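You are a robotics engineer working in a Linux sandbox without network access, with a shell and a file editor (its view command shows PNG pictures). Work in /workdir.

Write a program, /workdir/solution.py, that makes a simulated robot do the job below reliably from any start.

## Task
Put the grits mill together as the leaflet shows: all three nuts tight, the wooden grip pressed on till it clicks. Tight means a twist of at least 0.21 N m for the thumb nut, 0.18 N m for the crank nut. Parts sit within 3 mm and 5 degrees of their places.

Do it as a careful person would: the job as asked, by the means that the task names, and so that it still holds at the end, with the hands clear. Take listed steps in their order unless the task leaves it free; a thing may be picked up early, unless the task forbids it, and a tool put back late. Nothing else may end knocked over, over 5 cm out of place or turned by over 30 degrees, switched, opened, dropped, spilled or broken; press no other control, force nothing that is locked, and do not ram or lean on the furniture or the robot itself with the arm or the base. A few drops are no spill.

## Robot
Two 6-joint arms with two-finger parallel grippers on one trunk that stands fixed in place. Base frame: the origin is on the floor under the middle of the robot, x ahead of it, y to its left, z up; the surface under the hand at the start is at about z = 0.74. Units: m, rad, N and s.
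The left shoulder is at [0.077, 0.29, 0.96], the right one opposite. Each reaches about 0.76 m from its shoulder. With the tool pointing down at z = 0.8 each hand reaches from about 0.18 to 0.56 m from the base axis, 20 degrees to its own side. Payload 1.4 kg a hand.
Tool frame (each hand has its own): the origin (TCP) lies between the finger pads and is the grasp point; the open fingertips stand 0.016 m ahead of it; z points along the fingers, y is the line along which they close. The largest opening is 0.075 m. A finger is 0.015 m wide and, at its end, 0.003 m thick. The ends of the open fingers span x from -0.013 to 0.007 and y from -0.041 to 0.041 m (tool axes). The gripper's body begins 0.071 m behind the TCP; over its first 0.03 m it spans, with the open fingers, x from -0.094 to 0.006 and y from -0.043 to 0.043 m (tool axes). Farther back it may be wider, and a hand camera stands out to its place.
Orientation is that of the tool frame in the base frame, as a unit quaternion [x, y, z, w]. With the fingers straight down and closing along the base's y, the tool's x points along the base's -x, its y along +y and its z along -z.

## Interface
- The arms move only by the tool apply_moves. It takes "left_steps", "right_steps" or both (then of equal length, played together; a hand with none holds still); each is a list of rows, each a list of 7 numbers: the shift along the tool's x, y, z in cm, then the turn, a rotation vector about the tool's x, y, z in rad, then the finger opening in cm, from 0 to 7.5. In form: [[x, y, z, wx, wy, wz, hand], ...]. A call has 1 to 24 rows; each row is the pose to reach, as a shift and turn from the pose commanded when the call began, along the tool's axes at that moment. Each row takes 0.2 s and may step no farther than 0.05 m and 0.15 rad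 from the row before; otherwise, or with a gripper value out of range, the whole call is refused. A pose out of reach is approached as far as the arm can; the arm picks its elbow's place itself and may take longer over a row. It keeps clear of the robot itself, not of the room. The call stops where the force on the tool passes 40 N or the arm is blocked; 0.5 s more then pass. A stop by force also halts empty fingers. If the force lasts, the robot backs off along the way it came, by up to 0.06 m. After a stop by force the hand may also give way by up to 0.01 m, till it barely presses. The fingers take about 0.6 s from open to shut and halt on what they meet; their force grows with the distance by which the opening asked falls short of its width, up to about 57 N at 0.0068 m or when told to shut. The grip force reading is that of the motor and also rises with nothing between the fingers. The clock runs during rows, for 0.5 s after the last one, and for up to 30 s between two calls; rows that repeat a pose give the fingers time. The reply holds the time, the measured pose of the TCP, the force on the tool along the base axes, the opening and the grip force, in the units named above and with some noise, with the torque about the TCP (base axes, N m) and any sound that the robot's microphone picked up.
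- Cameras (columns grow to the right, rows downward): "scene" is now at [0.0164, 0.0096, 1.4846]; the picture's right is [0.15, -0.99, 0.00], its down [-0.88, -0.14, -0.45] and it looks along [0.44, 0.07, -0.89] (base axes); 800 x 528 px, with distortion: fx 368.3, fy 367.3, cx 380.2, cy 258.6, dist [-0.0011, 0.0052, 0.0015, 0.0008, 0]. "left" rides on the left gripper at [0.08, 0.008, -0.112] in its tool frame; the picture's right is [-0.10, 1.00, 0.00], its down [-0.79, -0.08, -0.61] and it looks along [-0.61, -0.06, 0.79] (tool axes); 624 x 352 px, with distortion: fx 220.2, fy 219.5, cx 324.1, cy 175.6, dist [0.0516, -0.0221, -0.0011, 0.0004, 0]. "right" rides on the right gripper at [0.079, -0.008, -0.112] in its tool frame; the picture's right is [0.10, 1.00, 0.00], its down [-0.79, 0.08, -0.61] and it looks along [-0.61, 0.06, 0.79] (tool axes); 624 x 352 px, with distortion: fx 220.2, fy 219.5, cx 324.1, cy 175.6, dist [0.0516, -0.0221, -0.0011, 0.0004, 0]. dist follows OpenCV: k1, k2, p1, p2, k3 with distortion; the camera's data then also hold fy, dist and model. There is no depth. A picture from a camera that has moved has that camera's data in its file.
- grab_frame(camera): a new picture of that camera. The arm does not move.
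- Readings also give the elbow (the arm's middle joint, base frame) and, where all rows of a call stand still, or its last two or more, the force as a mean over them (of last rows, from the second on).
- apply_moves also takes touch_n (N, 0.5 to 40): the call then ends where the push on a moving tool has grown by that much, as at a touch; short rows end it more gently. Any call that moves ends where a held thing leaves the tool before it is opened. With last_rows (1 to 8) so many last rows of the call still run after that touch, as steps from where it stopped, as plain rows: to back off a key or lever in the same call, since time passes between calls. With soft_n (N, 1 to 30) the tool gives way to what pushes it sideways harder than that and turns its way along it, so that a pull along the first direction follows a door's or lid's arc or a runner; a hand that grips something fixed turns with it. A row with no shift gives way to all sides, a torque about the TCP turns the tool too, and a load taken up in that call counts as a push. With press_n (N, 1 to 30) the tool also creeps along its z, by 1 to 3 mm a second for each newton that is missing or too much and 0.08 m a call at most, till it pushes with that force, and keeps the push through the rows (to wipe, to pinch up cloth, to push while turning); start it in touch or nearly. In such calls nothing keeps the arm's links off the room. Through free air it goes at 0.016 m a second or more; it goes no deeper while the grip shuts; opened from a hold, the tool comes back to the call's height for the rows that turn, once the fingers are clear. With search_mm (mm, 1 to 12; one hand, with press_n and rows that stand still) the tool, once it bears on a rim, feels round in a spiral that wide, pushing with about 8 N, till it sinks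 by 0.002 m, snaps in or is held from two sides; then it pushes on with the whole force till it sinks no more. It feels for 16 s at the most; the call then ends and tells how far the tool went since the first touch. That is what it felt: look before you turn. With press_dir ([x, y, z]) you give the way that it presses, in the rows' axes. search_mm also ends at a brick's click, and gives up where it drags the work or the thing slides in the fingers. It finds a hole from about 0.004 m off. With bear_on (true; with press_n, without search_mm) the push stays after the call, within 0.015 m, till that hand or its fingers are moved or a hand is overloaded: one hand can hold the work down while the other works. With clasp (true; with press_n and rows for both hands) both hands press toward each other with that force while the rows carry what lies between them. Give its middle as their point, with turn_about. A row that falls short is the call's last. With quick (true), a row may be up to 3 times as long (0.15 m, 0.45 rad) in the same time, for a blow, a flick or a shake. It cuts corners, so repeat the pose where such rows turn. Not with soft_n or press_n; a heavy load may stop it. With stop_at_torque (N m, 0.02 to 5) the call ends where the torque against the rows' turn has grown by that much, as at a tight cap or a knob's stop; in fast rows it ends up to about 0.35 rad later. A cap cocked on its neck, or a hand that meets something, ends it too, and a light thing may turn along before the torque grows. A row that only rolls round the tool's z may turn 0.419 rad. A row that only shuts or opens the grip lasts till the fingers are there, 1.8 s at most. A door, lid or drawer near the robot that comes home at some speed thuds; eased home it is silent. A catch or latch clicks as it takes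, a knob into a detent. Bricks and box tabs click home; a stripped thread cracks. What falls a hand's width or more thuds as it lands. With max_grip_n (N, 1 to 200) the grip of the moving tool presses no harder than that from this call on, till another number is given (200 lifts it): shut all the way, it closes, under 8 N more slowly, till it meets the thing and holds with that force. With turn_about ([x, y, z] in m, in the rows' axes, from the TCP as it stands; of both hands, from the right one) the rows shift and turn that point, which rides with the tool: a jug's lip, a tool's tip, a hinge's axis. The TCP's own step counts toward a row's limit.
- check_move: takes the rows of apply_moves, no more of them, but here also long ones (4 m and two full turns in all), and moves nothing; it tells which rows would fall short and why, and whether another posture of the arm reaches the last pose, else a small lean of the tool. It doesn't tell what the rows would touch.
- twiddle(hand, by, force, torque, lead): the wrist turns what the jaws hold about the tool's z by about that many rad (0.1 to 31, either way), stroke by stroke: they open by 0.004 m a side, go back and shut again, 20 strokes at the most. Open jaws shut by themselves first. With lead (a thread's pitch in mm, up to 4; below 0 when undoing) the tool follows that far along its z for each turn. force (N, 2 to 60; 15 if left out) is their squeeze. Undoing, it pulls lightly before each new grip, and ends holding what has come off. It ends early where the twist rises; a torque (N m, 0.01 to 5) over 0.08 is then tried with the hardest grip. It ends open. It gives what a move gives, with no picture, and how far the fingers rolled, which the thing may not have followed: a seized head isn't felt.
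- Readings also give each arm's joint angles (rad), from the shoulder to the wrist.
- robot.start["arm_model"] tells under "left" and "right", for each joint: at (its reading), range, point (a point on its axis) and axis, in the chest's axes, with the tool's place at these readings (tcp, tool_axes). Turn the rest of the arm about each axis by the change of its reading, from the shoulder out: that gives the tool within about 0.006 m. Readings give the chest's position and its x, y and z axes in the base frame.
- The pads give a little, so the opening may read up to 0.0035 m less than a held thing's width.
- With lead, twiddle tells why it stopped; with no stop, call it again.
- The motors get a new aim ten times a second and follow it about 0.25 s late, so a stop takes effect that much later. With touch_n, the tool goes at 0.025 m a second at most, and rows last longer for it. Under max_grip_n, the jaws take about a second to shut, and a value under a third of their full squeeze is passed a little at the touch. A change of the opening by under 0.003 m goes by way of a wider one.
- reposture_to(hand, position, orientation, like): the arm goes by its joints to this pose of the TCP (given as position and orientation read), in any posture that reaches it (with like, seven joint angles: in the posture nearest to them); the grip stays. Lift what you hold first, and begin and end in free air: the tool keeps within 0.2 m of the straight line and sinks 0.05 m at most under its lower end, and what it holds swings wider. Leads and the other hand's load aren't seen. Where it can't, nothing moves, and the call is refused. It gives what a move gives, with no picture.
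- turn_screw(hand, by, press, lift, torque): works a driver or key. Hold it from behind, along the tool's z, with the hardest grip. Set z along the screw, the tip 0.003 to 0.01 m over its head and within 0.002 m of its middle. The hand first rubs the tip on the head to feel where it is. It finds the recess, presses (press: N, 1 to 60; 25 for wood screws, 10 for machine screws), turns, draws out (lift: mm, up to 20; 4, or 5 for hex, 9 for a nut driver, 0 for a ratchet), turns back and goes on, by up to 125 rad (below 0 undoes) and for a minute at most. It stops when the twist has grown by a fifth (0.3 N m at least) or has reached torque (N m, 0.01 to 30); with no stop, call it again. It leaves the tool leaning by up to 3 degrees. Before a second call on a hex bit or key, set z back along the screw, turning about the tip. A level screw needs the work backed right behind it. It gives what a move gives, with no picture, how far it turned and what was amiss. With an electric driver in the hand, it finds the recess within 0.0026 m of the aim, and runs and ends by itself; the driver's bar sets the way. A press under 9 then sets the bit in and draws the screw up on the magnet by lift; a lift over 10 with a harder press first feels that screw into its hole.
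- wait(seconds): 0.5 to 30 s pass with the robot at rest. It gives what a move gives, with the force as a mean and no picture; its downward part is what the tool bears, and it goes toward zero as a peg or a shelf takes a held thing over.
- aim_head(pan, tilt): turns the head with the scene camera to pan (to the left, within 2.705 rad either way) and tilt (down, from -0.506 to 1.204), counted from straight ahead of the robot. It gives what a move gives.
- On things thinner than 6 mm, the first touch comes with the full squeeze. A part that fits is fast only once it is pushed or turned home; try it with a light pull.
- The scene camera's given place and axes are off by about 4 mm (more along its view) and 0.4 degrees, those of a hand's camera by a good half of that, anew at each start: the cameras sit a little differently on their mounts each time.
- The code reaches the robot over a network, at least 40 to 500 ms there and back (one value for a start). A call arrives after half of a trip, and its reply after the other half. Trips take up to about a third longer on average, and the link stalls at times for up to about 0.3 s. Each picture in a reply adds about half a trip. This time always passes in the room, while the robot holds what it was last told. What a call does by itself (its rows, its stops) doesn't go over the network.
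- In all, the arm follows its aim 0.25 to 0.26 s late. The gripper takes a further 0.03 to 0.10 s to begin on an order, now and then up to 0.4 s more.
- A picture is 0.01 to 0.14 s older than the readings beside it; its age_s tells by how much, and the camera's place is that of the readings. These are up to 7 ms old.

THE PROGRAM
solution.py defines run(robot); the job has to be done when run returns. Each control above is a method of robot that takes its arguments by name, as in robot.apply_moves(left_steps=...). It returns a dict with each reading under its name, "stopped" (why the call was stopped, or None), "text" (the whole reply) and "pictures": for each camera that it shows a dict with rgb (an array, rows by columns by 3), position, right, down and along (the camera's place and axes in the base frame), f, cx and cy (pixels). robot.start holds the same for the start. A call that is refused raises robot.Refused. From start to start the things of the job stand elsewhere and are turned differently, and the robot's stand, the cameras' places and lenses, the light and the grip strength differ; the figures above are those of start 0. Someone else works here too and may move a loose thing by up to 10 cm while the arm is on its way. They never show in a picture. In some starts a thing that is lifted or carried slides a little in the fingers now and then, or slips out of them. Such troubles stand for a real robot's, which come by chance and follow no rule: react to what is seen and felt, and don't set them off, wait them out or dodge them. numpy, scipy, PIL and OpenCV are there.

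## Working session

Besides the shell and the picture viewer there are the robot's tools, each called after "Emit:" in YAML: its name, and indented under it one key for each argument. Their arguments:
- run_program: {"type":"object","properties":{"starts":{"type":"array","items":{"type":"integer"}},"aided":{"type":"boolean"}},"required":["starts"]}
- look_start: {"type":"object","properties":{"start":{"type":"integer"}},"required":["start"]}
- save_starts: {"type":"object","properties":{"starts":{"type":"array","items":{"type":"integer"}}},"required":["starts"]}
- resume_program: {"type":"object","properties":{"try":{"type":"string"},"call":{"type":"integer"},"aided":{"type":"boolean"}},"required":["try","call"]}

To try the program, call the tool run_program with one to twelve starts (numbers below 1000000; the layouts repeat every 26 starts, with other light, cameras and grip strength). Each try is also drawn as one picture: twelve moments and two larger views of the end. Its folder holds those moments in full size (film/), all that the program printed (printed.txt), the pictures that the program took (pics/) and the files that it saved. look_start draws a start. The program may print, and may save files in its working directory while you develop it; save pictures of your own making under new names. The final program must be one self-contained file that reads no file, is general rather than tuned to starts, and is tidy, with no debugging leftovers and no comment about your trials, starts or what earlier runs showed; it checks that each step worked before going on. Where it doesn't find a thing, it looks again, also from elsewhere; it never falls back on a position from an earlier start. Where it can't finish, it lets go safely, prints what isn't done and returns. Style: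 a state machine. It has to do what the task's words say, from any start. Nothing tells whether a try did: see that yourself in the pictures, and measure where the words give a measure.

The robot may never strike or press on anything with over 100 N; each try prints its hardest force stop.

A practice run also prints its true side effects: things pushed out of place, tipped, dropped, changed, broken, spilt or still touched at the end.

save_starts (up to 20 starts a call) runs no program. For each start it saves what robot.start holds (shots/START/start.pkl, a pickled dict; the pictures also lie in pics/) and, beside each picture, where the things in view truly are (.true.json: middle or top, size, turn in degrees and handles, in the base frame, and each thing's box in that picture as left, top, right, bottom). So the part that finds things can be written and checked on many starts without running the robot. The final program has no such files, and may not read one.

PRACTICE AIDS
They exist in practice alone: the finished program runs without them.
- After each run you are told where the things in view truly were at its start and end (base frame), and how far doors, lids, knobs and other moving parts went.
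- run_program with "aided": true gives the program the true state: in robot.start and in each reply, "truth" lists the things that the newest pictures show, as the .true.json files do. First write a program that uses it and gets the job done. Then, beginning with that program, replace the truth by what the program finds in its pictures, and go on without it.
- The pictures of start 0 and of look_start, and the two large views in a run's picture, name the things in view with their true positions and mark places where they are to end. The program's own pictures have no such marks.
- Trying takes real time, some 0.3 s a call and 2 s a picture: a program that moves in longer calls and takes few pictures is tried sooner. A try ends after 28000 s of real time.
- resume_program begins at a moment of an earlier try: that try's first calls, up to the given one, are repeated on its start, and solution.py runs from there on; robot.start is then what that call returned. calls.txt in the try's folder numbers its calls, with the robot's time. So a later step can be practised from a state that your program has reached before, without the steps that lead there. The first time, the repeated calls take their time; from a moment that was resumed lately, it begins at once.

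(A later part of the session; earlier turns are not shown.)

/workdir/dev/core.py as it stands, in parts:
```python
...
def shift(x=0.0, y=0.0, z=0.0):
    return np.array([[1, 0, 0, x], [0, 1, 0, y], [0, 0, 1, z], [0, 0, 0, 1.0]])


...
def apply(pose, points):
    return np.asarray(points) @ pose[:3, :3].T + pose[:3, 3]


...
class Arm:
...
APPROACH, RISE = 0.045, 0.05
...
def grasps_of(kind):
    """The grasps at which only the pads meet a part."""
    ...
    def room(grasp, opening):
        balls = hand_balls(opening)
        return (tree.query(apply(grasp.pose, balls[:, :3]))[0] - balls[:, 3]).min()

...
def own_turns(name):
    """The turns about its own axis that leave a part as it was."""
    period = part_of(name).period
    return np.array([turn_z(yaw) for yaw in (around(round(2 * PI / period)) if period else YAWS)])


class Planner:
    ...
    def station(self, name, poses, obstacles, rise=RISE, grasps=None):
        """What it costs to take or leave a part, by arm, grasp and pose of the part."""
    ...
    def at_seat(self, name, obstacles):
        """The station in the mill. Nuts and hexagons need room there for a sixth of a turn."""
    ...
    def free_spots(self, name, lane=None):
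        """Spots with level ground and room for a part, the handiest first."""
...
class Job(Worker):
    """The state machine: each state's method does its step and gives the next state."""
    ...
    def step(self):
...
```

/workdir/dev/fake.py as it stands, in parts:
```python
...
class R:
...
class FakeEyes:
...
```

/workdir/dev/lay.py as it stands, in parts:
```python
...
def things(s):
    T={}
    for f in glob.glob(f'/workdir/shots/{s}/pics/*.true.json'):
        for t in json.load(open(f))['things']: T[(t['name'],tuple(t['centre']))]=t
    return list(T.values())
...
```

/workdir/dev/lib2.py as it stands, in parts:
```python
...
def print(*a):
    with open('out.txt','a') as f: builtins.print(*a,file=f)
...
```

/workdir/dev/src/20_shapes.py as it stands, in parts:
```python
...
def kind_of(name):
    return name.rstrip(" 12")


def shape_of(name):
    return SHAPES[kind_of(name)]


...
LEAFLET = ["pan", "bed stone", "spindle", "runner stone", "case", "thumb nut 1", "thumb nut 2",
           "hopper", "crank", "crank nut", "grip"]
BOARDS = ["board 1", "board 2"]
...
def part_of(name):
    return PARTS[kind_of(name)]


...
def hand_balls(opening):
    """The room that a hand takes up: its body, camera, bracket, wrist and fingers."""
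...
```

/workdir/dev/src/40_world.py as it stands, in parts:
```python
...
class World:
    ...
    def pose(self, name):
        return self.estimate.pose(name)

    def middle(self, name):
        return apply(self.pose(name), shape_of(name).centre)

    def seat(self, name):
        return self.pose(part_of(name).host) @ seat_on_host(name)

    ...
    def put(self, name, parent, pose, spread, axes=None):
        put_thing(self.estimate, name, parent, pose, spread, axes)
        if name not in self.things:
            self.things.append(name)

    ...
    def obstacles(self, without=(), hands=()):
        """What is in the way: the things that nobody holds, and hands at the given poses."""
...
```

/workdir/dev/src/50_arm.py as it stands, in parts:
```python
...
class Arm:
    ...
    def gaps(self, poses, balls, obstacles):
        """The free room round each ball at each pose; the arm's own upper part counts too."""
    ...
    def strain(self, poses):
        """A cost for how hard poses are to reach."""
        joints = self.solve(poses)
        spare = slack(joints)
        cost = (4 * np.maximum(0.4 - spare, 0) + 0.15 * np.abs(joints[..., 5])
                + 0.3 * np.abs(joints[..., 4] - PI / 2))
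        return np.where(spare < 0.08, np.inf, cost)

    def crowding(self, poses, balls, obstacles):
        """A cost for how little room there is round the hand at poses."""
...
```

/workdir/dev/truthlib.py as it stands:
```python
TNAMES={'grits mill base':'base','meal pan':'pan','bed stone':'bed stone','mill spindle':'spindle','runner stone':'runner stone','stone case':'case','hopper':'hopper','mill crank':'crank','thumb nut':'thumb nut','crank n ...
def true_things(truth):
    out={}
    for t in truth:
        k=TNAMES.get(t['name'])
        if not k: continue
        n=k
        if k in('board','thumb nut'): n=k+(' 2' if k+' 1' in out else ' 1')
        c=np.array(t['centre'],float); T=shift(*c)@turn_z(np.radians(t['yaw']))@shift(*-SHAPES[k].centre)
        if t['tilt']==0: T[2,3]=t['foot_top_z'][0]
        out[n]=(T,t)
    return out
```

```bash
cd /workdir/dev; cat src/70_job.py; cat fake.py; cat dbg.sh build.sh o.sh
```

```text
# ---------------------------------------------------------------------------- the job

State = enum.Enum("State", "SURVEY CALIBRATE CHOOSE SEARCH DRAW_BASE FIND TOPPLE PICK SET_DOWN "
                           "INSERT PRESS LET_GO CHECK HOLD_CRANK SCREW INSPECT RECOVER GIVE_UP DONE")
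DROOP = 0.13                # how the crank hangs till its nut is tight
OUTER_PARTS = ["pan", "case", "thumb nut 1", "thumb nut 2", "hopper", "crank", "crank nut", "grip"]
MOST_SETBACKS, MOST_VISITS = 6, 16


class Job(Worker):
    """The state machine: each state's method does its step and gives the next state."""

    def __init__(self, robot):
        super().__init__(robot)
        self.state, self.todo, self.tightened = State.SURVEY, list(LEAFLET), set()
        self.setbacks, self.visits = Counter(), Counter()
        self.lane = None            # the shift that the base still has to make
        self.move = None            # what is being done with the part
        self.origin = None          # where it was taken from

    def run(self):
        while self.state is not State.DONE:
            self.step()

    def step(self):
        self.visits[self.name, self.state] += 1
        if (self.visits[self.name, self.state] > MOST_VISITS
                or self.setbacks[self.name] > MOST_SETBACKS):
            self.state = State.GIVE_UP
        try:
            self.state = getattr(self, self.state.name.lower())()
        except Setback as setback:
            print(f"{self.name}: {setback}")
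            self.setbacks[self.name] += 1
            self.state = State.RECOVER

    # ------------------------------------------------------------------------ getting ready

    def survey(self):
        """Find the table, the boards, the base and the parts from above."""
        world, eyes, tries = self.world, self.eyes, self.setbacks["base"]
        self.use(None)
        self.link.call("aim_head", pan=0.05 + 0.06 * tries * (-1) ** tries, tilt=1.05)
        view = eyes.take_picture("scene")
        eyes.balance_white(view, at_height(GRID[42:112:2, 80:330:2].reshape(-1, 2), TABLE))
        eyes.find_table(view)
        world.things = []
        for name in [*BOARDS, "base"]:
            if not eyes.recognise(view, name):
                raise Setback(f"the {name} is not to be seen")
        world.mill = ["base"]
        self.overlook()
        return State.CALIBRATE

    def calibrate(self):
        """Learn each arm's errors from two looks at the base."""
        for arm, aside in product(self.arms, (0.5, -0.5)):
            self.look_at(self.world.middle("base"), 0.13, [arm], aside)
        return State.CHOOSE

    def choose(self):
        """Take up the leaflet's next part, once all are found and the base is within reach."""
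        if not self.todo:
            return State.INSPECT
        world, self.lane = self.world, None
        self.overlook()
        missing = [name for name in self.todo if name not in world.things]
        if missing:
            self.name = missing[0]
            return State.SEARCH
        if world.mill == ["base"] and self.visits["base", State.DRAW_BASE] < 5:
            self.lane = self.planner.lane()
        if self.lane is None:
            self.name = self.todo[0]
            return State.CHECK if self.name in world.mill else State.FIND
        in_the_way = [name for name, found in self.planner.in_lane(self.lane).items() if found]
        self.name = max(in_the_way, key=lambda name: shape_of(name).height, default="base")
        return State.FIND if in_the_way else State.DRAW_BASE

    def search(self):
        """Look over the table with the hands, from where the part was last seen outward."""
        world, name, table = self.world, self.name, self.world.table
        spots = [np.array([table.front + x, y, TABLE + 0.02]) for x in (0.05, 0.22, 0.39)
                 for y in np.linspace(table.right + 0.12, table.left - 0.12, 6)]
        if name in world.things:
            spots.sort(key=lambda spot: norm(spot - world.middle(name)))
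        for spot in spots:
            view = self.look_at(spot, 0.12, self.arms, SIDEWAYS[self.setbacks[name] % 3])
            if view and self.recognise(view, name, spot):
                return State.CHOOSE
        self.setbacks[name] += 1
        raise Setback("it is nowhere to be seen")

    def draw_base(self):
        """Slide the base nearer by its boss."""
        world = self.world
        arm, grasp, _, target, _ = self.planner.shove("base", grasps_of("base"), self.lane)
        self.take_hold("base", arm, grasp)
        in_hand = inv(arm.pose) @ world.pose("base")
        arm.haul((target - world.pose("base"))[:3, 3] * (1, 1, 0))
        self.check_grip()
        world.put("base", None, world.resting("base", levelled(arm.pose @ in_hand)), FLAT)
        self.release(arm)
        self.look_at_mill()
        return State.CHOOSE

    # ------------------------------------------------------------------------ moving a part

    def find(self):
        """Look closely at the part."""
        world, name = self.world, self.name
        spot = world.middle(name)
        view = self.look_at(spot, shape_of(name).height / 2 + 0.06, self.arms,
                            SIDEWAYS[self.setbacks[name] % 3])
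        if not (view and self.recognise(view, name, spot)):
            return State.SEARCH
        if norm(world.middle(name) - spot) > 0.05:
            return State.FIND
        return State.TOPPLE if name == "crank" and tilt_of(world.pose(name)) > 1 else State.PICK

    def topple(self):
        """Tip a crank that lies on its side back onto its face, by the rim of its hub."""
        pose = self.world.pose("crank")
        face = unit(pose[:3, 2] * (1, 1, 0))
        rim = Hold(inv(pose) @ shift(*pose[:3, 3] + 0.024 * face + (0, 0, 0.012)), 0.002)
        arm, grasp, _, target, _ = self.planner.shove(
            "crank", [grasp_at(rim, yaw, EASY_PITCH) for yaw in YAWS], -0.036 * face)
        self.use(arm)
        arm.opening = grasp.width
        arm.go(pose @ grasp.pose @ shift(z=-APPROACH))
        if arm.reach(pose @ grasp.pose):
            arm.slide(target @ grasp.pose, 0.004)
        self.release(arm)
        return State.FIND

    def pick(self):
        """Take the part and lift it."""
        world, name = self.world, self.name
        self.move = arm, grasp, turn, _, final = self.planner.next_move(name, self.lane)
        self.take_hold(name, arm, grasp._replace(pose=turn @ grasp.pose))
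        self.origin = world.pose(name) @ turn
        off = to_twist(inv(self.origin @ grasp.pose) @ arm.pose) * (1, 0, 1, 0, 1, 0)
        world.put(name, f"{arm.side} hand", arm.pose @ inv(grasp.pose @ from_twist(off)), IN_HAND,
                  arm.pose @ shift(*PAD))
        world.held[arm.side] = name
        arm.slide(shift(z=self.way_out(self.origin)) @ arm.pose)
        self.check_grip()
        return State.INSERT if final else State.SET_DOWN

    def set_down(self):
        """Leave the part on the ground, out of the way or for a better grasp."""
        world, arm, target = self.world, self.arm, self.move.target
        arm.go(shift(z=self.way_out(target)) @ target @ arm.grasp)
        self.eyes.follow(self.eyes.look(arm.side), self.name, SLID, arm.grasp @ shift(*PAD))
        arm.slide(shift(z=self.way_out(target) - 0.015) @ target @ arm.grasp)
        arm.descend(shift(z=-0.002) @ target @ arm.grasp)
        world.put(self.name, None, world.pose(self.name), UNEVEN)
        self.release(arm)
        return State.FIND if self.lane is None else State.CHOOSE

    def insert(self):
        """Bring the part over its seat and down through each tight spot."""
        arm, part, self.link.clicked = self.arm, self.part, False
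        arm.go(shift(z=part.clear - part.seat) @ self.move.target @ arm.grasp)
        self.look_at_mill()
        arm.slide(self.over_seat(max(part.clear - 0.008, part.gates[0].height + HOVER)))
        for gate in part.gates:
            self.lower(gate.height + HOVER)
            self.pass_gate(gate)
        if self.name == "grip":
            return State.PRESS
        if part.tight:
            arm.turn(arm.pose, self.world.middle(self.name), -4 * YAW_STEP * eased(8),
                     force=(0, 0, -2))
        else:
            self.lower(part.seat - 0.002)
        return State.LET_GO

    def press(self):
        """Push the grip on, harder each time, till it clicks."""
        home = self.over_seat(self.part.seat - 0.002)
        for force in (0, 4, 8, 12, 16, 22):
            self.arm.slide(home, 0.004, (0, 0, -force))
            if self.link.clicked:
                return State.LET_GO
        raise Setback("it does not click")

    def let_go(self):
        """Leave the part in the mill."""
        self.mount(self.name, max(self.world.off_seat(self.name)[2, 3], 0), UNCHECKED)
        self.release(self.arm)
        return State.CHECK

    def check(self):
        """See that the part sits in its place, from other sides too if it seems not to."""
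        world, name = self.world, self.name
        rise = world.off_seat(name)[2, 3]
        for aside in SIDEWAYS:
            self.mount(name, rise, UNCHECKED, DROOP / 2 * (name == "crank"))
            if aside or norm(self.arm.pose[:3, 3] - world.middle(name)) > 0.15:
                view = self.look_at(world.middle(name), 0.09, self.arms, aside)
            else:
                view = self.look_at_mill()
            if view and self.sits(view, name, 0.011 if self.part.tight else 0.0028):
                break
        else:
            world.mill.remove(name)
            self.tightened.discard(name)
            raise Setback("it does not sit in its place")
        if self.part.tight and not (name in self.tightened and self.sits(view, name, 0.0028)):
            self.tightened.discard(name)
            return State.HOLD_CRANK if name == "crank nut" else State.SCREW
        self.mount(name, 0, SEATED, DROOP * (name == "crank"))
        self.todo.remove(name)
        return State.CHOOSE

    def sits(self, view, name, most_rise):
        off = self.world.off_seat(name)
        most_tilt = 0.087 + DROOP * (name == "crank" and "crank nut" in self.todo)
        return ((view.scores.get(name) or 0) > BORNE_OUT and norm(off[:2, 3]) < 0.003
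                and off[2, 3] < most_rise and tilt_of(off) < most_tilt)

    # ------------------------------------------------------------------------ the nuts

    def hold_crank(self):
        """Swing the crank toward the free hand, which then holds its pin."""
        world, hold = self.world, self.planner.crank_hold()
        if not hold.angle:
            self.take_hold("crank", hold.arm, hold.grasp)
            self.holder = hold.arm
            return State.SCREW
        arm, grasp, angle, _ = self.planner.stroke("crank", grasps_of("crank"), hold.angle, self.arms)
        self.take_hold("crank", arm, grasp)
        arm.turn(arm.pose, world.pose("crank")[:3, 3], angle * eased(abs(angle) / 0.1))
        world.estimate.frame["crank"] = world.estimate.frame["crank"] @ turn_z(angle)
        self.release(arm)
        self.look_at_mill()
        return State.HOLD_CRANK

    def screw(self):
        """Run the nut down stroke by stroke, and wring it tight where it stops."""
        world, name = self.world, self.name
        arm, grasp, sweep, _ = self.planner.nut_stroke(
            name, [arm for arm in self.arms if arm is not self.holder],
            [self.holder.pose] if self.holder else [])
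        self.take_hold(name, arm, grasp)
        centre, rise = world.seat(name)[:3, 3], np.clip(world.off_seat(name)[2, 3], 0, 0.007)
        home = world.seat(name) @ turn_z(yaw_of(world.off_seat(name))) @ grasp.pose
        stopped, frictions, turned = False, [], 0.0
        while name not in self.tightened:
            if turned > rise / THREAD + 25:
                raise Setback("it does not come tight")
            start = shift(z=max(rise - turned * THREAD, 0)) @ home
            if turned:
                back = wrap(yaw_of(arm.pose @ inv(start)) + 2) - 2
                arm.set_fingers(grasp.width + 0.011)
                arm.turn(start, centre, back * (1 - eased(-back / 0.35)), quick=True)
                self.close()
            if stopped:
                arm.turn(start, centre, -0.6 * eased(10), force=(0, 0, -1))
                stopped = False
                if arm.reads("torque")[2] - np.median(frictions or 0.15) > 1.2 * self.part.tight:
                    self.tightened.add(name)
            else:
                stopped = arm.turn(start, centre, sweep * eased(-sweep / 0.135),
                                   force=(0, 0, -1.5), stop_at_torque=0.27)
                frictions += [] if stopped else [arm.reads("torque")[2]]
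            turned += max(2 - wrap(yaw_of(arm.pose @ inv(start)) + 2), 0.5)
        self.mount(name, 0, UNCHECKED)
        self.release(arm)
        if self.holder:
            self.mount("crank", 0, SEATED)
            self.release(self.holder)
            self.holder = None
        return State.CHECK

    # ------------------------------------------------------------------------ the end

    def inspect(self):
        """See from several sides that the parts still sit in their places, and stand back."""
        world, unseen = self.world, OUTER_PARTS
        for aside, arm in product(SIDEWAYS, self.arms):
            if unseen and self.look_at(world.middle(unseen[-1]), 0.1, [arm], aside):
                view = self.look_at_mill()
                unseen = [name for name in unseen if not self.sits(view, name, 0.0028)]
        self.use(None)
        print(f"Not seen in place: {', '.join(unseen)}" if unseen else "The mill is together.")
        return State.DONE

    def recover(self):
        """Get free after a setback, and start that part afresh."""
        world, arm = self.world, self.arm
        if arm.held and not arm.is_empty():
            arm.slide(shift(z=self.way_out(world.pose(self.name)) - 0.02) @ arm.pose)
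            if self.move.final and self.setbacks[self.name] % 2:
                return State.INSERT
            self.move = self.move._replace(target=self.origin, final=False)
            return State.SET_DOWN
        if arm.held:
            world.put(self.name, None, world.resting(self.name, world.pose(self.name)), UNEVEN)
        self.release(arm)
        if self.holder:
            self.release(self.holder)
            self.holder = None
        return State.CHOOSE if world.mill else State.SURVEY

    def give_up(self):
        """Put back what is held, take the hands away and tell what is left."""
        try:
            if self.arm.held and not self.arm.is_empty():
                self.move = self.move._replace(target=self.origin)
                self.recover()
                self.set_down()
            self.recover()
            self.use(None)
        except Setback as setback:
            print(f"{self.name}: {setback}")
        print("Not done:", ", ".join(self.todo))
        return State.DONE


def run(robot):
    Job(robot).run()
"""Blind kinematic fake: exercises planner + job logic on all layouts."""
import sys,pickle,time,traceback; sys.path[:0]=['/workdir/dev']
from core import *
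import core, lay
exec(open('/workdir/dev/truthlib.py').read())
np.set_printoptions(suppress=True,linewidth=200,precision=2)
class R:
    class Refused(Exception): pass
    def __init__(s,n):
        s.start=pickle.load(open(f'/workdir/shots/{n}/start.pkl','rb')); s.r=dict(s.start); s.r['stopped']=None; s.n=n; s.cmd={}; s.t=0; s.k=0; s.pics=0; s.calls=0
    def setp(s,h,T): s.calls+=1; s.cmd[h]=T; s.r[h+'_joint angles']=np.insert(inverse(h,T),2,0); return dict(s.r)
    def reposture_to(s,hand,position,orientation,like):
        T=shift(*position); T[:3,:3]=Rotation.from_quat(orientation).as_matrix(); return s.setp(hand,T)
    def apply_moves(s,**k):
        h='left' if 'left_steps' in k else 'right'; r=np.array(k[h+'_steps']); s.t+=len(r)*.2+.8; q=3 if k.get('quick') else 1
        d=np.diff(np.vstack([np.zeros(7),r]),axis=0); assert norm(d[:,:3],axis=1).max()<5*q and 0<=r[:,6].min() and r[:,6].max()<=7.5
        s.r[h+'_grip_width']=r[-1,6]/100 or s.job.width; s.r['text']='heard: snap' if s.job.state is State.PRESS else ''; s.r['stopped']=None
        s.r[h+'_torque']=[0,0,0.6]
        if 'stop_at_torque' in k:
            s.k+=1; s.r[h+'_torque']=[0,0,0.1]
            if s.k%3==0: s.r['stopped']='torque'
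        return s.setp(h,s.cmd[h]@from_twist(r[-1,:6]/[100,100,100,1,1,1]))
    def aim_head(s,**k): return dict(s.r)
class V: scores=Counter({n:1 for n in LEAFLET+['base']})
class FakeEyes:
    def __init__(s,w,r): s.w=w; s.r=r; s.tt=true_things(lay.things(r.n))
    def take_picture(s,c): s.r.pics+=1; return V
    def look(s,c,also=()): s.r.pics+=1; return V
    def balance_white(s,*a): pass
    def find_table(s,v):
        f=min(min(t['centre'][0]-min(t['size'][:2])/2 for T,t in s.tt.values())-0.03,0.29); l=max(t['centre'][1]+t['size'][1]/2 for T,t in s.tt.values())+0.04
        s.w.table=Table((GRID[...,0]>f)&(GRID[...,0]<f+.55)&(GRID[...,1]<l)&(GRID[...,1]>l-1.28))
    def misses(s,*a): return False
    def follow(s,*a,**k): return True
    def recognise(s,v,name,near=None,likely=()):
        w=s.w
        if name in w.things:
            P=w.pose(name)
            if s.r.job.visits[name,State.SET_DOWN]:
                t=tilt_of(P); rest=min(part_of(name).rests,key=lambda r:abs(r-t)); ax=unit(np.cross((0,0,1),P[:3,2])); w.put(name,None,w.resting(name,from_twist(np.r_[0,0,0,ax*(rest-t)])@P,w.middle(name)),FLAT)
            return True
        if name not in s.tt:
            if near is None: return False
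            w.put(name,None,w.resting(name,np.eye(4),np.array([w.table.front+.04,-.25])),FLAT); return True
        T,t=s.tt[name]; c=np.array(t['centre'])
        if t['tilt']>2 and name!='spindle':
            d=w.downhill(name,c,0.005)
            if name=='crank': d=T[:3,0]*(np.sign(T[:3,0]@d) or 1)
            if not d.any(): d=np.array([np.cos(s.r.n),np.sin(s.r.n),0])
            T=w.resting(name,from_twist(np.r_[0,0,0,np.radians(t['tilt'])*np.cross((0,0,1),d)])@T,c)
        w.put(name,None,T,FLAT); return True
Arm.lead=lambda s,j,w,f:np.zeros(6)
def one(n):
    r=R(n); j=r.job=Job(r); j.eyes=FakeEyes(j.world,r); out=[]; t0=time.time(); core.print=lambda *a:out.append('<'+' '.join(a)+'>')
    P=j.planner
    def wrapf(name,fmt):
        f=getattr(P,name)
        def g(*a,**k):
            t=time.time(); m=f(*a,**k); out.append(fmt(m,*a)+(f'({time.time()-t:.0f}s)' if time.time()-t>3 else '')); return m
        setattr(P,name,g)
    ab=lambda n:n[:2]+n[-1]
    wrapf('next_move',lambda m,n,l:f'{ab(n)}{m.arm.side[0].upper()}{m.grasp.dislike*100:.0f}'+('' if m.final else '>'))
    wrapf('shove',lambda m,n,g,l:f'DRAG{m.arm.side[0]}{m.grasp.dislike*100:.0f}:{norm(l)*100:.0f}cm{m.target[:2,3]}')
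    wrapf('stroke',lambda m,n,*a:f'~{m.arm.side[0]}{m.grasp.dislike*100:.0f}/{m.angle:.1f}')
    wrapf('crank_hold',lambda m:f'H{m.grasp.dislike:.1f}/{m.angle:.1f}')
    try: j.run()
    except Exception: out.append(traceback.format_exc()[-700:])
    return f'{n} {r.t:.0f}s {r.calls}c {r.pics}p cpu{time.time()-t0:.0f} '+' '.join(out).replace('<The mill is together.>','OK').replace('0/-2.9','').replace('L0','L').replace('R0','R')
if __name__=='__main__':
    from multiprocessing import Pool
    cv2.setNumThreads(1)
    for x in Pool(2).imap(one,[int(a) for a in sys.argv[1:]] or range(26)): print(x[:900],flush=True)
#!/bin/bash
# usage: dbg.sh [STOP-expr] [try call] [patch]
cd /workdir
python - "$@" <<'P'
import sys,pickle,base64
a=sys.argv[1:]+['']*4
ck=base64.b64encode(pickle.load(open(f'runs/{a[1]}/cks.pkl','rb'))[int(a[2])]).decode() if a[1] else ''
open('dev/cfg.py','w').write(f'STOP={a[0] or "False"!r}\nCHECKPOINT={ck!r}\nPATCH={a[3]!r}\n')
P
dev/build.sh dev/truthlib.py dev/cfg.py dev/debug.py
#!/bin/bash
# usage: build.sh [extra files appended]
cd /workdir
python - "$@" <<'P'
import sys,glob
parts=[open(f).read().strip('\n') for f in sorted(glob.glob('dev/src/*.py'))]
core='\n\n\n'.join(parts)+'\n'
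open('dev/core.py','w').write(core)
open('solution.py','w').write(core+''.join('\n\n'+open(f).read() for f in sys.argv[1:]))
P
sed -e 's/  */ /g' -e 's/\. / /g' -e 's/\.\]/]/g' -e 's/\[ /[/g' -e 's/ \]/]/g' -e 's/, /,/g' -e 's/\b0\./\./g' -e 's/  */ /g' -e 's/ tilt / T/' -e 's/ yaw / Y/' -e 's/ cpu[0-9]*//' -e 's/thumb nut /tn/' -e 's/ stone//' /workdir/runs/$1/out.txt | cut -c1-${2:-400}
```

```bash
cd /workdir/dev; cat debug.py; cat rp.py; cat lay.py | head -30; nproc
```

```text
import pickle, traceback, time, io, gzip, base64
np.set_printoptions(suppress=True,linewidth=250,precision=1)
class _Pick(pickle.Pickler):
    def persistent_id(s,o):
        if isinstance(o,type) and globals().get(o.__name__) is o and o.__module__==Job.__module__: return o.__name__
        if isinstance(o,State): return 'State.'+o.name
        if isinstance(o,_Spy): return 'ROBOT'
class _Unpick(pickle.Unpickler):
    def persistent_load(s,k): return s.robot if k=='ROBOT' else eval(k)
class _Spy:
    def __init__(s,robot): s.r=robot; s.Refused=robot.Refused; s.start=robot.start; s.n=0; s.log=[]; s.truth={}; s.t=robot.start['t']; s.out=open('out.txt','w'); s.keep('start',{},robot.start)
    def say(s,*a): s.out.write(' '.join(map(str,a))+'\n'); s.out.flush()
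    def keep(s,c,k,r):
        s.t=r.get('t',s.t); s.now=r.get('truth') or []
        e={a:b for a,b in r.items() if a!='pictures'}
        if c in('start','grab_frame'): e['pictures']={a:{x:(cv2.imencode('.png',np.ascontiguousarray(y))[1] if x=='rgb' else y) for x,y in p.items()} for a,p in r.get('pictures',{}).items()}
        s.log.append((c,k,e))
        for l in r.get('text','').split('\n'):
            if 'heard' in l or 'reach' in l or 'stopped' in l: s.say('  !',s.n,l[:200])
    def __getattr__(s,c):
        def f(**k):
            r=getattr(s.r,c)(**k); s.n+=1; s.keep(c,k,r); return r
        return f
def _truth_of(job,spy,name):
    c=job.world.middle(name); ts=[t for t in spy.now if TNAMES.get(t['name'])==kind_of(name)]
    return min(ts,key=lambda t:norm(c-t['centre']),default=None)
def _cmp(job,spy,name):
    w=job.world
    if name not in w.things: return ''
    t=_truth_of(job,spy,name); b=_truth_of(job,spy,'base')
    if b: spy.truth['base']=b
    if not t: return ''
    e=(w.middle(name)-t['centre'])*1000; b=spy.truth.get('base'); s=f'e{e.round()}'
    if b and name!='base' and part_of(name).host in w.mill and norm(w.off_seat(name)[:2,3])<.03:
        B=shift(*b['centre'][:2],TABLE)@turn_z(yaw_of(w.pose('base'))+wrap(np.radians(b['yaw'])-yaw_of(w.pose('base')),PI))
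        s=f"est{apply(inv(w.pose('base')),w.middle(name))*1000-[0,0,shape_of(name).centre[2]*1000]} true{apply(inv(B),t['centre'])*1000-[0,0,shape_of(name).centre[2]*1000]}"
    return s+f" tilt {np.degrees(tilt_of(w.pose(name))):.0f}/{t['tilt']} yaw {np.degrees(yaw_of(w.pose(name))):.0f}/{t['yaw']:.0f}"
def _instrument(get,spy):
    def after(cls,name,fn):
        f=getattr(cls,name)
        def g(s,*a,**k):
            r=f(s,*a,**k)
            try: fn(s,r,*a,**k)
            except Exception: spy.say('dbg',traceback.format_exc()[-200:])
            return r
        setattr(cls,name,g)
    cmp=lambda n=None:_cmp(get(),spy,n or get().name)
    ab=lambda n:n[:2]+n[-1]
    after(Eyes,'look',lambda s,v,c,also=():spy.say('  look',spy.n,c[0],' '.join(f'{ab(n)}{x*100:.0f}' for n,x in v.scores.items() if x is not None and (x<.45 or n in('base',get().name))),cmp()))
    after(Eyes,'recognise',lambda s,r,v,n,*a:spy.say('  rec',spy.n,v.camera[0],n,r,cmp(n) if r else ''))
    after(Worker,'look_at_mill',lambda s,r:s.arm.held and spy.say('   mill',cmp()))
    after(Worker,'land',lambda s,r,g,o:spy.say('  land',g.height,o*1000,cmp()))
    after(Worker,'has_passed',lambda s,r,g:spy.say('  passed',r,cmp()))
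    after(Worker,'lower',lambda s,r,h:spy.say('  lower',round(h,3),cmp()))
    after(Worker,'take_hold',lambda s,r,n,a,g:spy.say('  hold',n,a.reads('grip_width')*1000,a.reads('grip_force'),to_twist(inv(s.world.pose(n)@g.pose)@a.pose)*1000,cmp(n)))
    after(Worker,'release',lambda s,r,a:spy.say('  released',cmp()))
    after(Arm,'turn',lambda s,r,p,c,a,**k:'force' in k and spy.say('  turn',spy.n,round(a[-1],2),r,'Mz',s.reads('torque')[2],'F',s.reads('wrist_force'),'w',s.reads('grip_width'),cmp(),(_truth_of(get(),spy,'crank') or {}).get('yaw') if 'crank' in s.world.mill else ''))
    after(Arm,'slide',lambda s,r,p,v=0,f=0:np.any(f) and spy.say('  push',f,s.reads('wrist_force'),(s.pose-p)[:3,3]*1000,cmp()))
    after(Planner,'next_move',lambda s,m,n,l:spy.say('  plan',m.arm.side,round(m.grasp.dislike,2),m.final,m.target[:3,3]*100))
    after(Planner,'shove',lambda s,m,n,g,l:spy.say('  drag',m.arm.side,round(m.grasp.dislike,2),l*100))
    after(Planner,'stroke',lambda s,m,*a:spy.say('  stroke',m.arm.side,round(m.grasp.dislike,2),round(m.angle,2)))
    after(Planner,'crank_hold',lambda s,m:spy.say('  crank_hold',m.arm.side,round(m.grasp.dislike,2),round(m.angle,2)))
def run(robot):
    spy=_Spy(robot); cks={}
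    if CHECKPOINT:
        u=_Unpick(io.BytesIO(gzip.decompress(base64.b64decode(CHECKPOINT)))); u.robot=spy; spy.n,job=u.load(); exec(PATCH)
    else: job=Job(spy)
    _instrument(lambda:job,spy); real=print; msgs=[]
    globals()['print']=lambda *a:(spy.say('>>>',*a),msgs.append(' '.join(a)[:70]))
    try:
        while job.state is not State.DONE:
            b=io.BytesIO(); rd=job.link.reading; job.link.reading={k:v for k,v in rd.items() if k not in('pictures','truth')}; _Pick(b).dump((spy.n,job)); job.link.reading=rd; cks[spy.n]=gzip.compress(b.getvalue(),1)
            spy.say(f'#{spy.n} t{spy.t:.0f} cpu{time.process_time():.0f}',job.state.name,job.name); job.step()
            if eval(STOP): msgs.append('debug stop'); break
    except Exception: spy.say(traceback.format_exc()); msgs.append(traceback.format_exc()[-250:])
    globals()['print']=real; print(f't{spy.t:.0f}',' | '.join(msgs)[-600:])
    pickle.dump(spy.log,open('log.pkl','wb')); pickle.dump(cks,open('cks.pkl','wb'))
"""Replay a logged run offline from a checkpoint, with the current code."""
import sys,pickle,gzip,io; sys.path[:0]=['/workdir/dev']
from core import *
import core
exec(open('/workdir/dev/truthlib.py').read())
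np.set_printoptions(suppress=True,linewidth=200,precision=3)
class Halt(Exception): pass
class Replay:
    class Refused(Exception): pass
    def __init__(s,run):
        s.log=pickle.load(open(f'/workdir/runs/{run}/log.pkl','rb')); s.cks=pickle.load(open(f'/workdir/runs/{run}/cks.pkl','rb')); s.off=min(s.cks); s.halt=1e9
    def get(s,n):
        e=dict(s.log[n-s.off][2])
        if 'pictures' in e: e['pictures']={a:dict(p,rgb=cv2.imdecode(p['rgb'],1)) for a,p in e['pictures'].items()}
        return e
    def truth(s,n,name): return [t for t in s.log[n-s.off][2].get('truth') or [] if TNAMES.get(t['name'])==kind_of(name)]
    def grab_frame(s,camera):
        if s.n>=s.halt: raise Halt
        s.n+=1
        while s.log[s.n-s.off][0]!='grab_frame': s.link.note(s.get(s.n)); s.n+=1
        return s.get(s.n)
    def __getattr__(s,c):
        def f(**k):
            if s.n>=s.halt: raise Halt
            if s.log[s.n+1-s.off][0]=='grab_frame': return dict(s.link.reading,stopped=None)
            s.n+=1; return s.get(s.n)
        return f
    def job(s,n):
        k=max(c for c in s.cks if c<=n)
        class U(pickle.Unpickler):
            def persistent_load(u,key): return s if key=='ROBOT' else eval(key,vars(core))
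        s.n,j=U(io.BytesIO(gzip.decompress(s.cks[k]))).load(); s.link=j.link; return j
    def upto(s,n):
        """job just before processing picture n -> (job, view)"""
        j=s.job(n-1); f=Eyes.take_picture; box=[]
        def g(e,c):
            v=f(e,c)
            if s.n>=n: box.append(v); raise Halt
            return v
        Eyes.take_picture=g
        try:
            while 1: j.step()
        except Halt: pass
        finally: Eyes.take_picture=f
        return j,box[0]
def overlay(job,view,names,scale=1,cover=True):
    im=cv2.resize(view.image.clip(0,255).astype(np.uint8),None,fx=scale,fy=scale,interpolation=cv2.INTER_CUBIC)
    if cover: m=cv2.resize(view.cover,im.shape[1::-1],interpolation=0)<9; im[m]=im[m]*[.7,.7,1]
    for o in job.world.estimate.outlines(view,names) if names else []:
        for p in o.pixels: cv2.circle(im,tuple(int(round(x)) for x in (p+.5)*scale-.5),0,(0,255,0),-1)
    return im
def save(im,f='/workdir/v/a.png'): cv2.imwrite(f,im[...,::-1])
def why(j,v,name,near=None,top=3):
    G=[]; f=Eyes.refined
    def g(e,view,n,guess):
        r=f(e,view,n,guess); G.append(r); return r
    Eyes.refined=g
    try: ok=j.recognise(v,name,near)
    finally: Eyes.refined=f
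    seen=[]
    for x in sorted(G,key=lambda x:-x.score):
        d=f"{(apply(x.pose,shape_of(name).centre)*100).round().astype(int)}T{round(np.degrees(tilt_of(x.pose))/10)*10}"
        if d not in [s[0] for s in seen]: seen.append((d,x.score))
    print(name,ok,' '.join(f'{d}:{s:.2f}' for d,s in seen[:top]))
def crop(j,v,point,half,scale,names=()):
    p=v.project(apply(inv(j.world.pose(v.camera)),point)); im=overlay(j,v,list(names),scale)
    return cv2.getRectSubPix(im,(2*half*scale,)*2,tuple(map(float,p*scale)))
def placed(j,v):
    names=[n for n in j.world.things if n in [*BOARDS,*j.world.mill]]+FINGERS
    v.scores=j.eyes.fit(v,names,COARSE[2:]); return j.eyes.masked(v,FINGERS)
def scenes(r): return [i+r.off for i,(c,k,e) in enumerate(r.log) if c=='grab_frame' and k['camera']=='scene']
import json,glob,cv2,numpy as np
def things(s):
    T={}
    for f in glob.glob(f'/workdir/shots/{s}/pics/*.true.json'):
        for t in json.load(open(f))['things']: T[(t['name'],tuple(t['centre']))]=t
    return list(T.values())
if __name__=='__main__':
    col={'grits mill base':(0,0,200),'meal pan':(150,150,150),'bed stone':(70,70,70),'mill spindle':(255,0,0),'runner stone':(120,170,210),'stone case':(0,180,0),'hopper':(0,110,230),'mill crank':(0,0,0),'thumb nut':(0,200,220),'crank nut':(200,0,200),'crank grip':(20,50,110),'white board':(210,210,210),'leaflet':(255,200,150)}
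    W,H,k=330,190,220; out=np.full((H*6,W*5,3),255,np.uint8)
    for s in range(26):
        im=out[s//5*H:s//5*H+H,s%5*W:s%5*W+W]; P=lambda x,y:(int(W/2+15-y*k),int(H+5-x*k))
        for y in (.3,-.3): cv2.circle(im,P(.06,y),int(.48*k),(230,230,180),1)
        cv2.line(im,P(.15,.7),P(.15,-.7),(0,0,0),1)
        for t in sorted(things(s),key=lambda t:-t['size'][0]):
            c=t['centre']; a=np.radians(t['yaw']); u=np.array([np.cos(a),np.sin(a)])*t['size'][0]/2; v=np.array([-np.sin(a),np.cos(a)])*t['size'][1]/2
            if t['name'] in('grits mill base','stone case','mill crank','white board','leaflet'): cv2.polylines(im,[np.array([P(*(c[:2]+i*u+j*v)) for i,j in((1,1),(1,-1),(-1,-1),(-1,1))])],True,col[t['name']],1,cv2.LINE_AA)
            else: cv2.circle(im,P(*c[:2]),max(2,int(t['size'][0]/2*k)),col.get(t['name'],(255,0,255)),-1,cv2.LINE_AA)
        cv2.putText(im,str(s),(3,16),0,.6,(0,0,0),1); cv2.rectangle(im,(0,0),(W,H),(0,0,0))
    cv2.imwrite('/workdir/v/a.png',out)
2
```

```bash
cd /workdir/dev; cat > t_f1.py <<'E'
import sys; sys.path[:0]=['/workdir/dev']
from fake import *
for n,name in ((1,'thumb nut 2'),(11,'thumb nut 1'),(6,'grip'),(4,'grip')):
    tt=true_things(lay.things(n))
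    print(n,{k:(np.round(t['centre'],3).tolist(),round(t['tilt'])) for k,(T,t) in tt.items()})
E
python t_f1.py
```

```text
1 {'base': ([0.472, -0.068, 0.789], 0), 'pan': ([0.48, 0.333, 0.761], 0), 'bed stone': ([0.428, 0.117, 0.757], 0), 'spindle': ([0.431, 0.211, 0.821], 0), 'runner stone': ([0.243, 0.192, 0.769], 0), 'case': ([0.509, -0.35, 0.779], 0), 'hopper': ([0.343, -0.391, 0.777], 0), 'crank': ([0.262, -0.095, 0.754], 0), 'thumb nut 1': ([0.354, -0.292, 0.757], 0), 'thumb nut 2': ([0.228, -0.368, 0.747], 0), 'crank nut': ([0.341, -0.485, 0.748], 0), 'grip': ([0.325, -0.162, 0.76], 0), 'board 1': ([0.395, -0.305, 0.745], 0), 'board 2': ([0.369, 0.298, 0.76], 0)}
11 {'base': ([0.399, 0.052, 0.789], 0), 'pan': ([0.507, 0.36, 0.761], 0), 'bed stone': ([0.359, 0.47, 0.765], 11), 'spindle': ([0.449, 0.249, 0.821], 0), 'runner stone': ([0.224, 0.245, 0.769], 13), 'case': ([0.442, -0.305, 0.779], 0), 'hopper': ([0.23, -0.001, 0.767], 0), 'crank': ([0.374, -0.123, 0.763], 11), 'thumb nut 1': ([0.203, 0.131, 0.747], 0), 'thumb nut 2': ([0.521, -0.112, 0.747], 0), 'grip': ([0.228, -0.287, 0.77], 0), 'board 1': ([0.381, 0.331, 0.76], 0), 'board 2': ([0.345, -0.255, 0.745], 0)}
6 {'base': ([0.398, 0.07, 0.789], 0), 'pan': ([0.532, 0.441, 0.76], 8), 'bed stone': ([0.292, 0.496, 0.767], 0), 'spindle': ([0.444, 0.298, 0.821], 0), 'runner stone': ([0.292, 0.317, 0.769], 0), 'case': ([0.447, -0.201, 0.779], 0), 'hopper': ([0.21, -0.098, 0.767], 0), 'crank': ([0.275, -0.44, 0.754], 0), 'thumb nut 1': ([0.342, -0.089, 0.747], 0), 'thumb nut 2': ([0.297, -0.261, 0.757], 0), 'crank nut': ([0.273, -0.361, 0.758], 0), 'grip': ([0.406, -0.402, 0.752], 86), 'board 1': ([0.345, -0.255, 0.745], 0), 'board 2': ([0.375, 0.378, 0.76], 0)}
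4 {'base': ([0.46, 0.167, 0.789], 0), 'pan': ([0.585, 0.45, 0.761], 0), 'bed stone': ([0.377, 0.574, 0.764], 9), 'spindle': ([0.494, 0.331, 0.821], 0), 'runner stone': ([0.4, 0.43, 0.769], 0), 'case': ([0.586, -0.203, 0.779], 0), 'hopper': ([0.412, -0.076, 0.777], 0), 'crank': ([0.448, -0.239, 0.764], 0), 'thumb nut 1': ([0.323, 0.081, 0.747], 0), 'thumb nut 2': ([0.37, 0.013, 0.747], 0), 'crank nut': ([0.374, -0.369, 0.748], 0), 'grip': ([0.308, -0.355, 0.752], 85), 'board 1': ([0.435, 0.42, 0.76], 0), 'board 2': ([0.449, -0.198, 0.745], 0)}
```

```bash
cd /workdir/dev; cat > t_f1.py <<'E'
import sys; sys.path[:0]=['/workdir/dev']
from fake import *
def setup(n,name):
    r=R(n); j=r.job=Job(r); j.eyes=FakeEyes(j.world,r); j.step(); w=j.world
    for k in LEAFLET[:LEAFLET.index(name)]:
        w.put(k,part_of(k).host,w.seat(k),0); w.mill.append(k)
    return j
if __name__=='__main__':
  for n,name in ((1,'thumb nut 2'),(11,'thumb nut 1'),(6,'grip')):
    j=setup(n,name); w=j.world; P=j.planner; ob=w.obstacles([name]); G=grasps_of(kind_of(name))
    print(n,name,w.middle(name),w.pose(name)[:3,2],len(G),w.table.front)
    st=P.station(name,w.pose(name)@own_turns(name),ob); se=P.at_seat(name,ob)
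    print(' start',np.isfinite(st.costs.min(-1)).sum(1),'seat',np.isfinite(se.costs.min(-1)).sum(1))
    tools=(w.pose(name)@own_turns(name))@np.array([g.pose for g in G])[:,None]
    dn=(tools[..., 2, 2] < -0.4) & (np.abs(tools[..., 2, 1]) < 0.5); T=tools[dn]
    for a in j.arms:
        s=[np.isfinite(a.strain(x)) for x in (T,T@shift(z=-APPROACH),shift(z=RISE)@T)]; ok=s[0]&s[1]&s[2]
        print('  ',a.side,len(T),[x.sum() for x in s],ok.sum(), np.isfinite(a.crowding(T[ok],hand_balls(G[0].width+part_of(name).gap),ob)).sum())
    for k,g in enumerate(G):
        if np.isfinite(st.costs[:,k].min()) or np.isfinite(se.costs[:,k].min()): print('   ',k,g.pose[:3,2],st.costs[:,k].min(-1),se.costs[:,k].min(-1))
    print(' spots',np.array(P.free_spots(name)))
E
OMP_NUM_THREADS=1 python t_f1.py
```

```text
1 thumb nut 2 [ 0.23 -0.37  0.75] [0. 0. 1.] 46 0.17000000000000004
 start [0 0] seat [0 3]
   left 456 [np.int64(10), np.int64(20), np.int64(10)] 10 0
   right 456 [np.int64(253), np.int64(245), np.int64(254)] 232 0
    11 [ 0.37  0.   -0.93] [inf inf] [ inf 1.39]
    12 [ 0.48  0.   -0.88] [inf inf] [ inf 1.01]
    13 [ 0.58  0.   -0.81] [inf inf] [ inf 1.35]
 spots [[ 0.3   0.03]
 [ 0.37  0.11]
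 [ 0.3   0.1 ]
 [ 0.31 -0.04]
 [ 0.42 -0.22]
 [ 0.23  0.  ]]
11 thumb nut 1 [0.2  0.13 0.75] [0. 0. 1.] 46 0.15000000000000002
 start [0 0] seat [ 8 10]
   left 456 [np.int64(265), np.int64(252), np.int64(264)] 242 0
   right 456 [np.int64(203), np.int64(201), np.int64(201)] 191 0
    8 [ 0.02  0.   -1.  ] [inf inf] [ inf 1.44]
    9 [ 0.14  0.   -0.99] [inf inf] [1.1  0.84]
    10 [ 0.26  0.   -0.97] [inf inf] [0.54 0.54]
    11 [ 0.37  0.   -0.93] [inf inf] [0.56 0.39]
    12 [ 0.48  0.   -0.88] [inf inf] [0.72 0.52]
    13 [ 0.58  0.   -0.81] [inf inf] [1.35 0.63]
    14 [ 0.67  0.   -0.74] [inf inf] [1.58 0.77]
    15 [ 0.76  0.   -0.65] [inf inf] [1.89 0.92]
    16 [ 0.83  0.   -0.56] [inf inf] [2.32 1.07]
    17 [ 0.89  0.   -0.45] [inf inf] [ inf 1.72]
 spots [[ 0.42 -0.26]
 [ 0.27 -0.16]
 [ 0.42 -0.33]
 [ 0.3  -0.07]
 [ 0.42  0.35]
 [ 0.24  0.12]]
6 grip [ 0.41 -0.4   0.75] [ 0.96 -0.28  0.07] 46 0.138
 start [0 0] seat [19 18]
   left 125 [np.int64(0), np.int64(0), np.int64(0)] 0 0
   right 125 [np.int64(38), np.int64(35), np.int64(36)] 35 0
    0 [-0.81  0.   -0.59] [inf inf] [1.72 1.84]
    1 [-0.73  0.   -0.68] [inf inf] [1.57 1.77]
    2 [-0.64  0.   -0.76] [inf inf] [1.42 1.72]
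    3 [-0.55  0.   -0.84] [inf inf] [1.37 1.68]
    4 [-0.44  0.   -0.9 ] [inf inf] [1.37 1.66]
    5 [-0.33  0.   -0.94] [inf inf] [1.38 1.65]
    6 [-0.22  0.   -0.98] [inf inf] [1.47 1.66]
    7 [-0.1  0.  -1. ] [inf inf] [1.6  1.68]
    8 [ 0.02  0.   -1.  ] [inf inf] [1.78  inf]
    9 [ 0.14  0.   -0.99] [inf inf] [1.01 1.09]
    10 [ 0.26  0.   -0.97] [inf inf] [0.08 0.12]
    11 [ 0.37  0.   -0.93] [inf inf] [0.15 0.13]
    12 [ 0.48  0.   -0.88] [inf inf] [0.27 0.26]
    13 [ 0.58  0.   -0.81] [inf inf] [0.4  0.38]
    14 [ 0.67  0.   -0.74] [inf inf] [0.53 0.5 ]
    15 [ 0.76  0.   -0.65] [inf inf] [0.65 0.62]
    16 [ 0.83  0.   -0.56] [inf inf] [0.78 0.75]
    17 [ 0.89  0.   -0.45] [inf inf] [0.9  0.87]
    22 [-0.9   0.   -0.44] [inf inf] [1.56 1.58]
 spots [[ 0.39 -0.16]
 [ 0.25 -0.07]
 [ 0.21  0.  ]
 [ 0.42 -0.24]
 [ 0.32 -0.09]
 [ 0.32 -0.16]]
```

```bash
cd /workdir/dev; cat > t_f2.py <<'E'
from t_f1 import *
np.set_printoptions(precision=4)
for n,name in ((1,'thumb nut 2'),(11,'thumb nut 1'),(6,'grip')):
    j=setup(n,name); w=j.world; P=j.planner; ob=w.obstacles([name]); G=grasps_of(kind_of(name))
    print(n,[ (b,apply(inv(w.pose(b)),w.middle(name))) for b in BOARDS], apply(w.pose(name),shape_of(name).points)[:,2].min())
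    tools=(w.pose(name)@own_turns(name))@np.array([g.pose for g in G])[:,None]
    dn=(tools[..., 2, 2] < -0.4) & (np.abs(tools[..., 2, 1]) < 0.5); T=tools[dn]
    B=hand_balls(G[0].width+part_of(name).gap); need=np.clip(.4*B[:,3],.0006,.006)
    for a in j.arms:
        s=[np.isfinite(a.strain(x)) for x in (T,T@shift(z=-APPROACH),shift(z=RISE)@T)]; ok=s[0]&s[1]&s[2]
        if not ok.any(): continue
        g=a.gaps(T[ok],B,ob); room=(g/need).min(1); k=room.argmax(); b=(g[k]/need).argmin()
        print('  ',a.side,room[k],B[b],g[k,b],apply(T[ok][k],B[b,:3]),T[ok][k][:3,2])
E
OMP_NUM_THREADS=1 python t_f2.py; cat truthlib.py
```

```text
1 [('board 1', array([ 0.063 , -0.167 ,  0.0075])), ('board 2', array([ 0.6758, -0.0824,  0.0075]))] 0.74
   left -1.7865852201045471 [-0.044  0.    -0.19   0.05 ] -0.010719511320627283 [ 0.1965 -0.2506  0.9144] [ 0.1961 -0.732  -0.6524]
   right 0.16934933877353264 [0.0038 0.023  0.006  0.0022] 0.00014953866140757222 [ 0.251  -0.3627  0.752 ] [-0.     -0.02   -0.9998]
11 [('board 1', array([ 0.2061, -0.1709,  0.0075])), ('board 2', array([-0.386 , -0.142 ,  0.0075]))] 0.74
   left 0.6369950650316776 [-0.082   0.0348 -0.06    0.014 ] 0.0035671723641773952 [0.312  0.1434 0.764 ] [-0.536   0.1139 -0.8365]
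   right 0.6369950650316776 [-0.082   0.0348 -0.06    0.014 ] 0.0035671723641773952 [0.312  0.1434 0.764 ] [-0.536   0.1139 -0.8365]
6 [('board 1', array([0.147 , 0.061 , 0.0123])), ('board 2', array([0.78  , 0.031 , 0.0123]))] 0.7399999999999999
   right 0.4167318462258728 [-0.0055 -0.024   0.0135  0.0015] 0.0002500391077355237 [ 0.4126 -0.4269  0.7418] [-0.0103  0.2214 -0.9751]
TNAMES={'grits mill base':'base','meal pan':'pan','bed stone':'bed stone','mill spindle':'spindle','runner stone':'runner stone','stone case':'case','hopper':'hopper','mill crank':'crank','thumb nut':'thumb nut','crank nut':'crank nut','crank grip':'grip','white board':'board'}
def true_things(truth):
    out={}
    for t in truth:
        k=TNAMES.get(t['name'])
        if not k: continue
        n=k
        if k in('board','thumb nut'): n=k+(' 2' if k+' 1' in out else ' 1')
        c=np.array(t['centre'],float); T=shift(*c)@turn_z(np.radians(t['yaw']))@shift(*-SHAPES[k].centre)
        if t['tilt']==0: T[2,3]=t['foot_top_z'][0]
        out[n]=(T,t)
    return out
```

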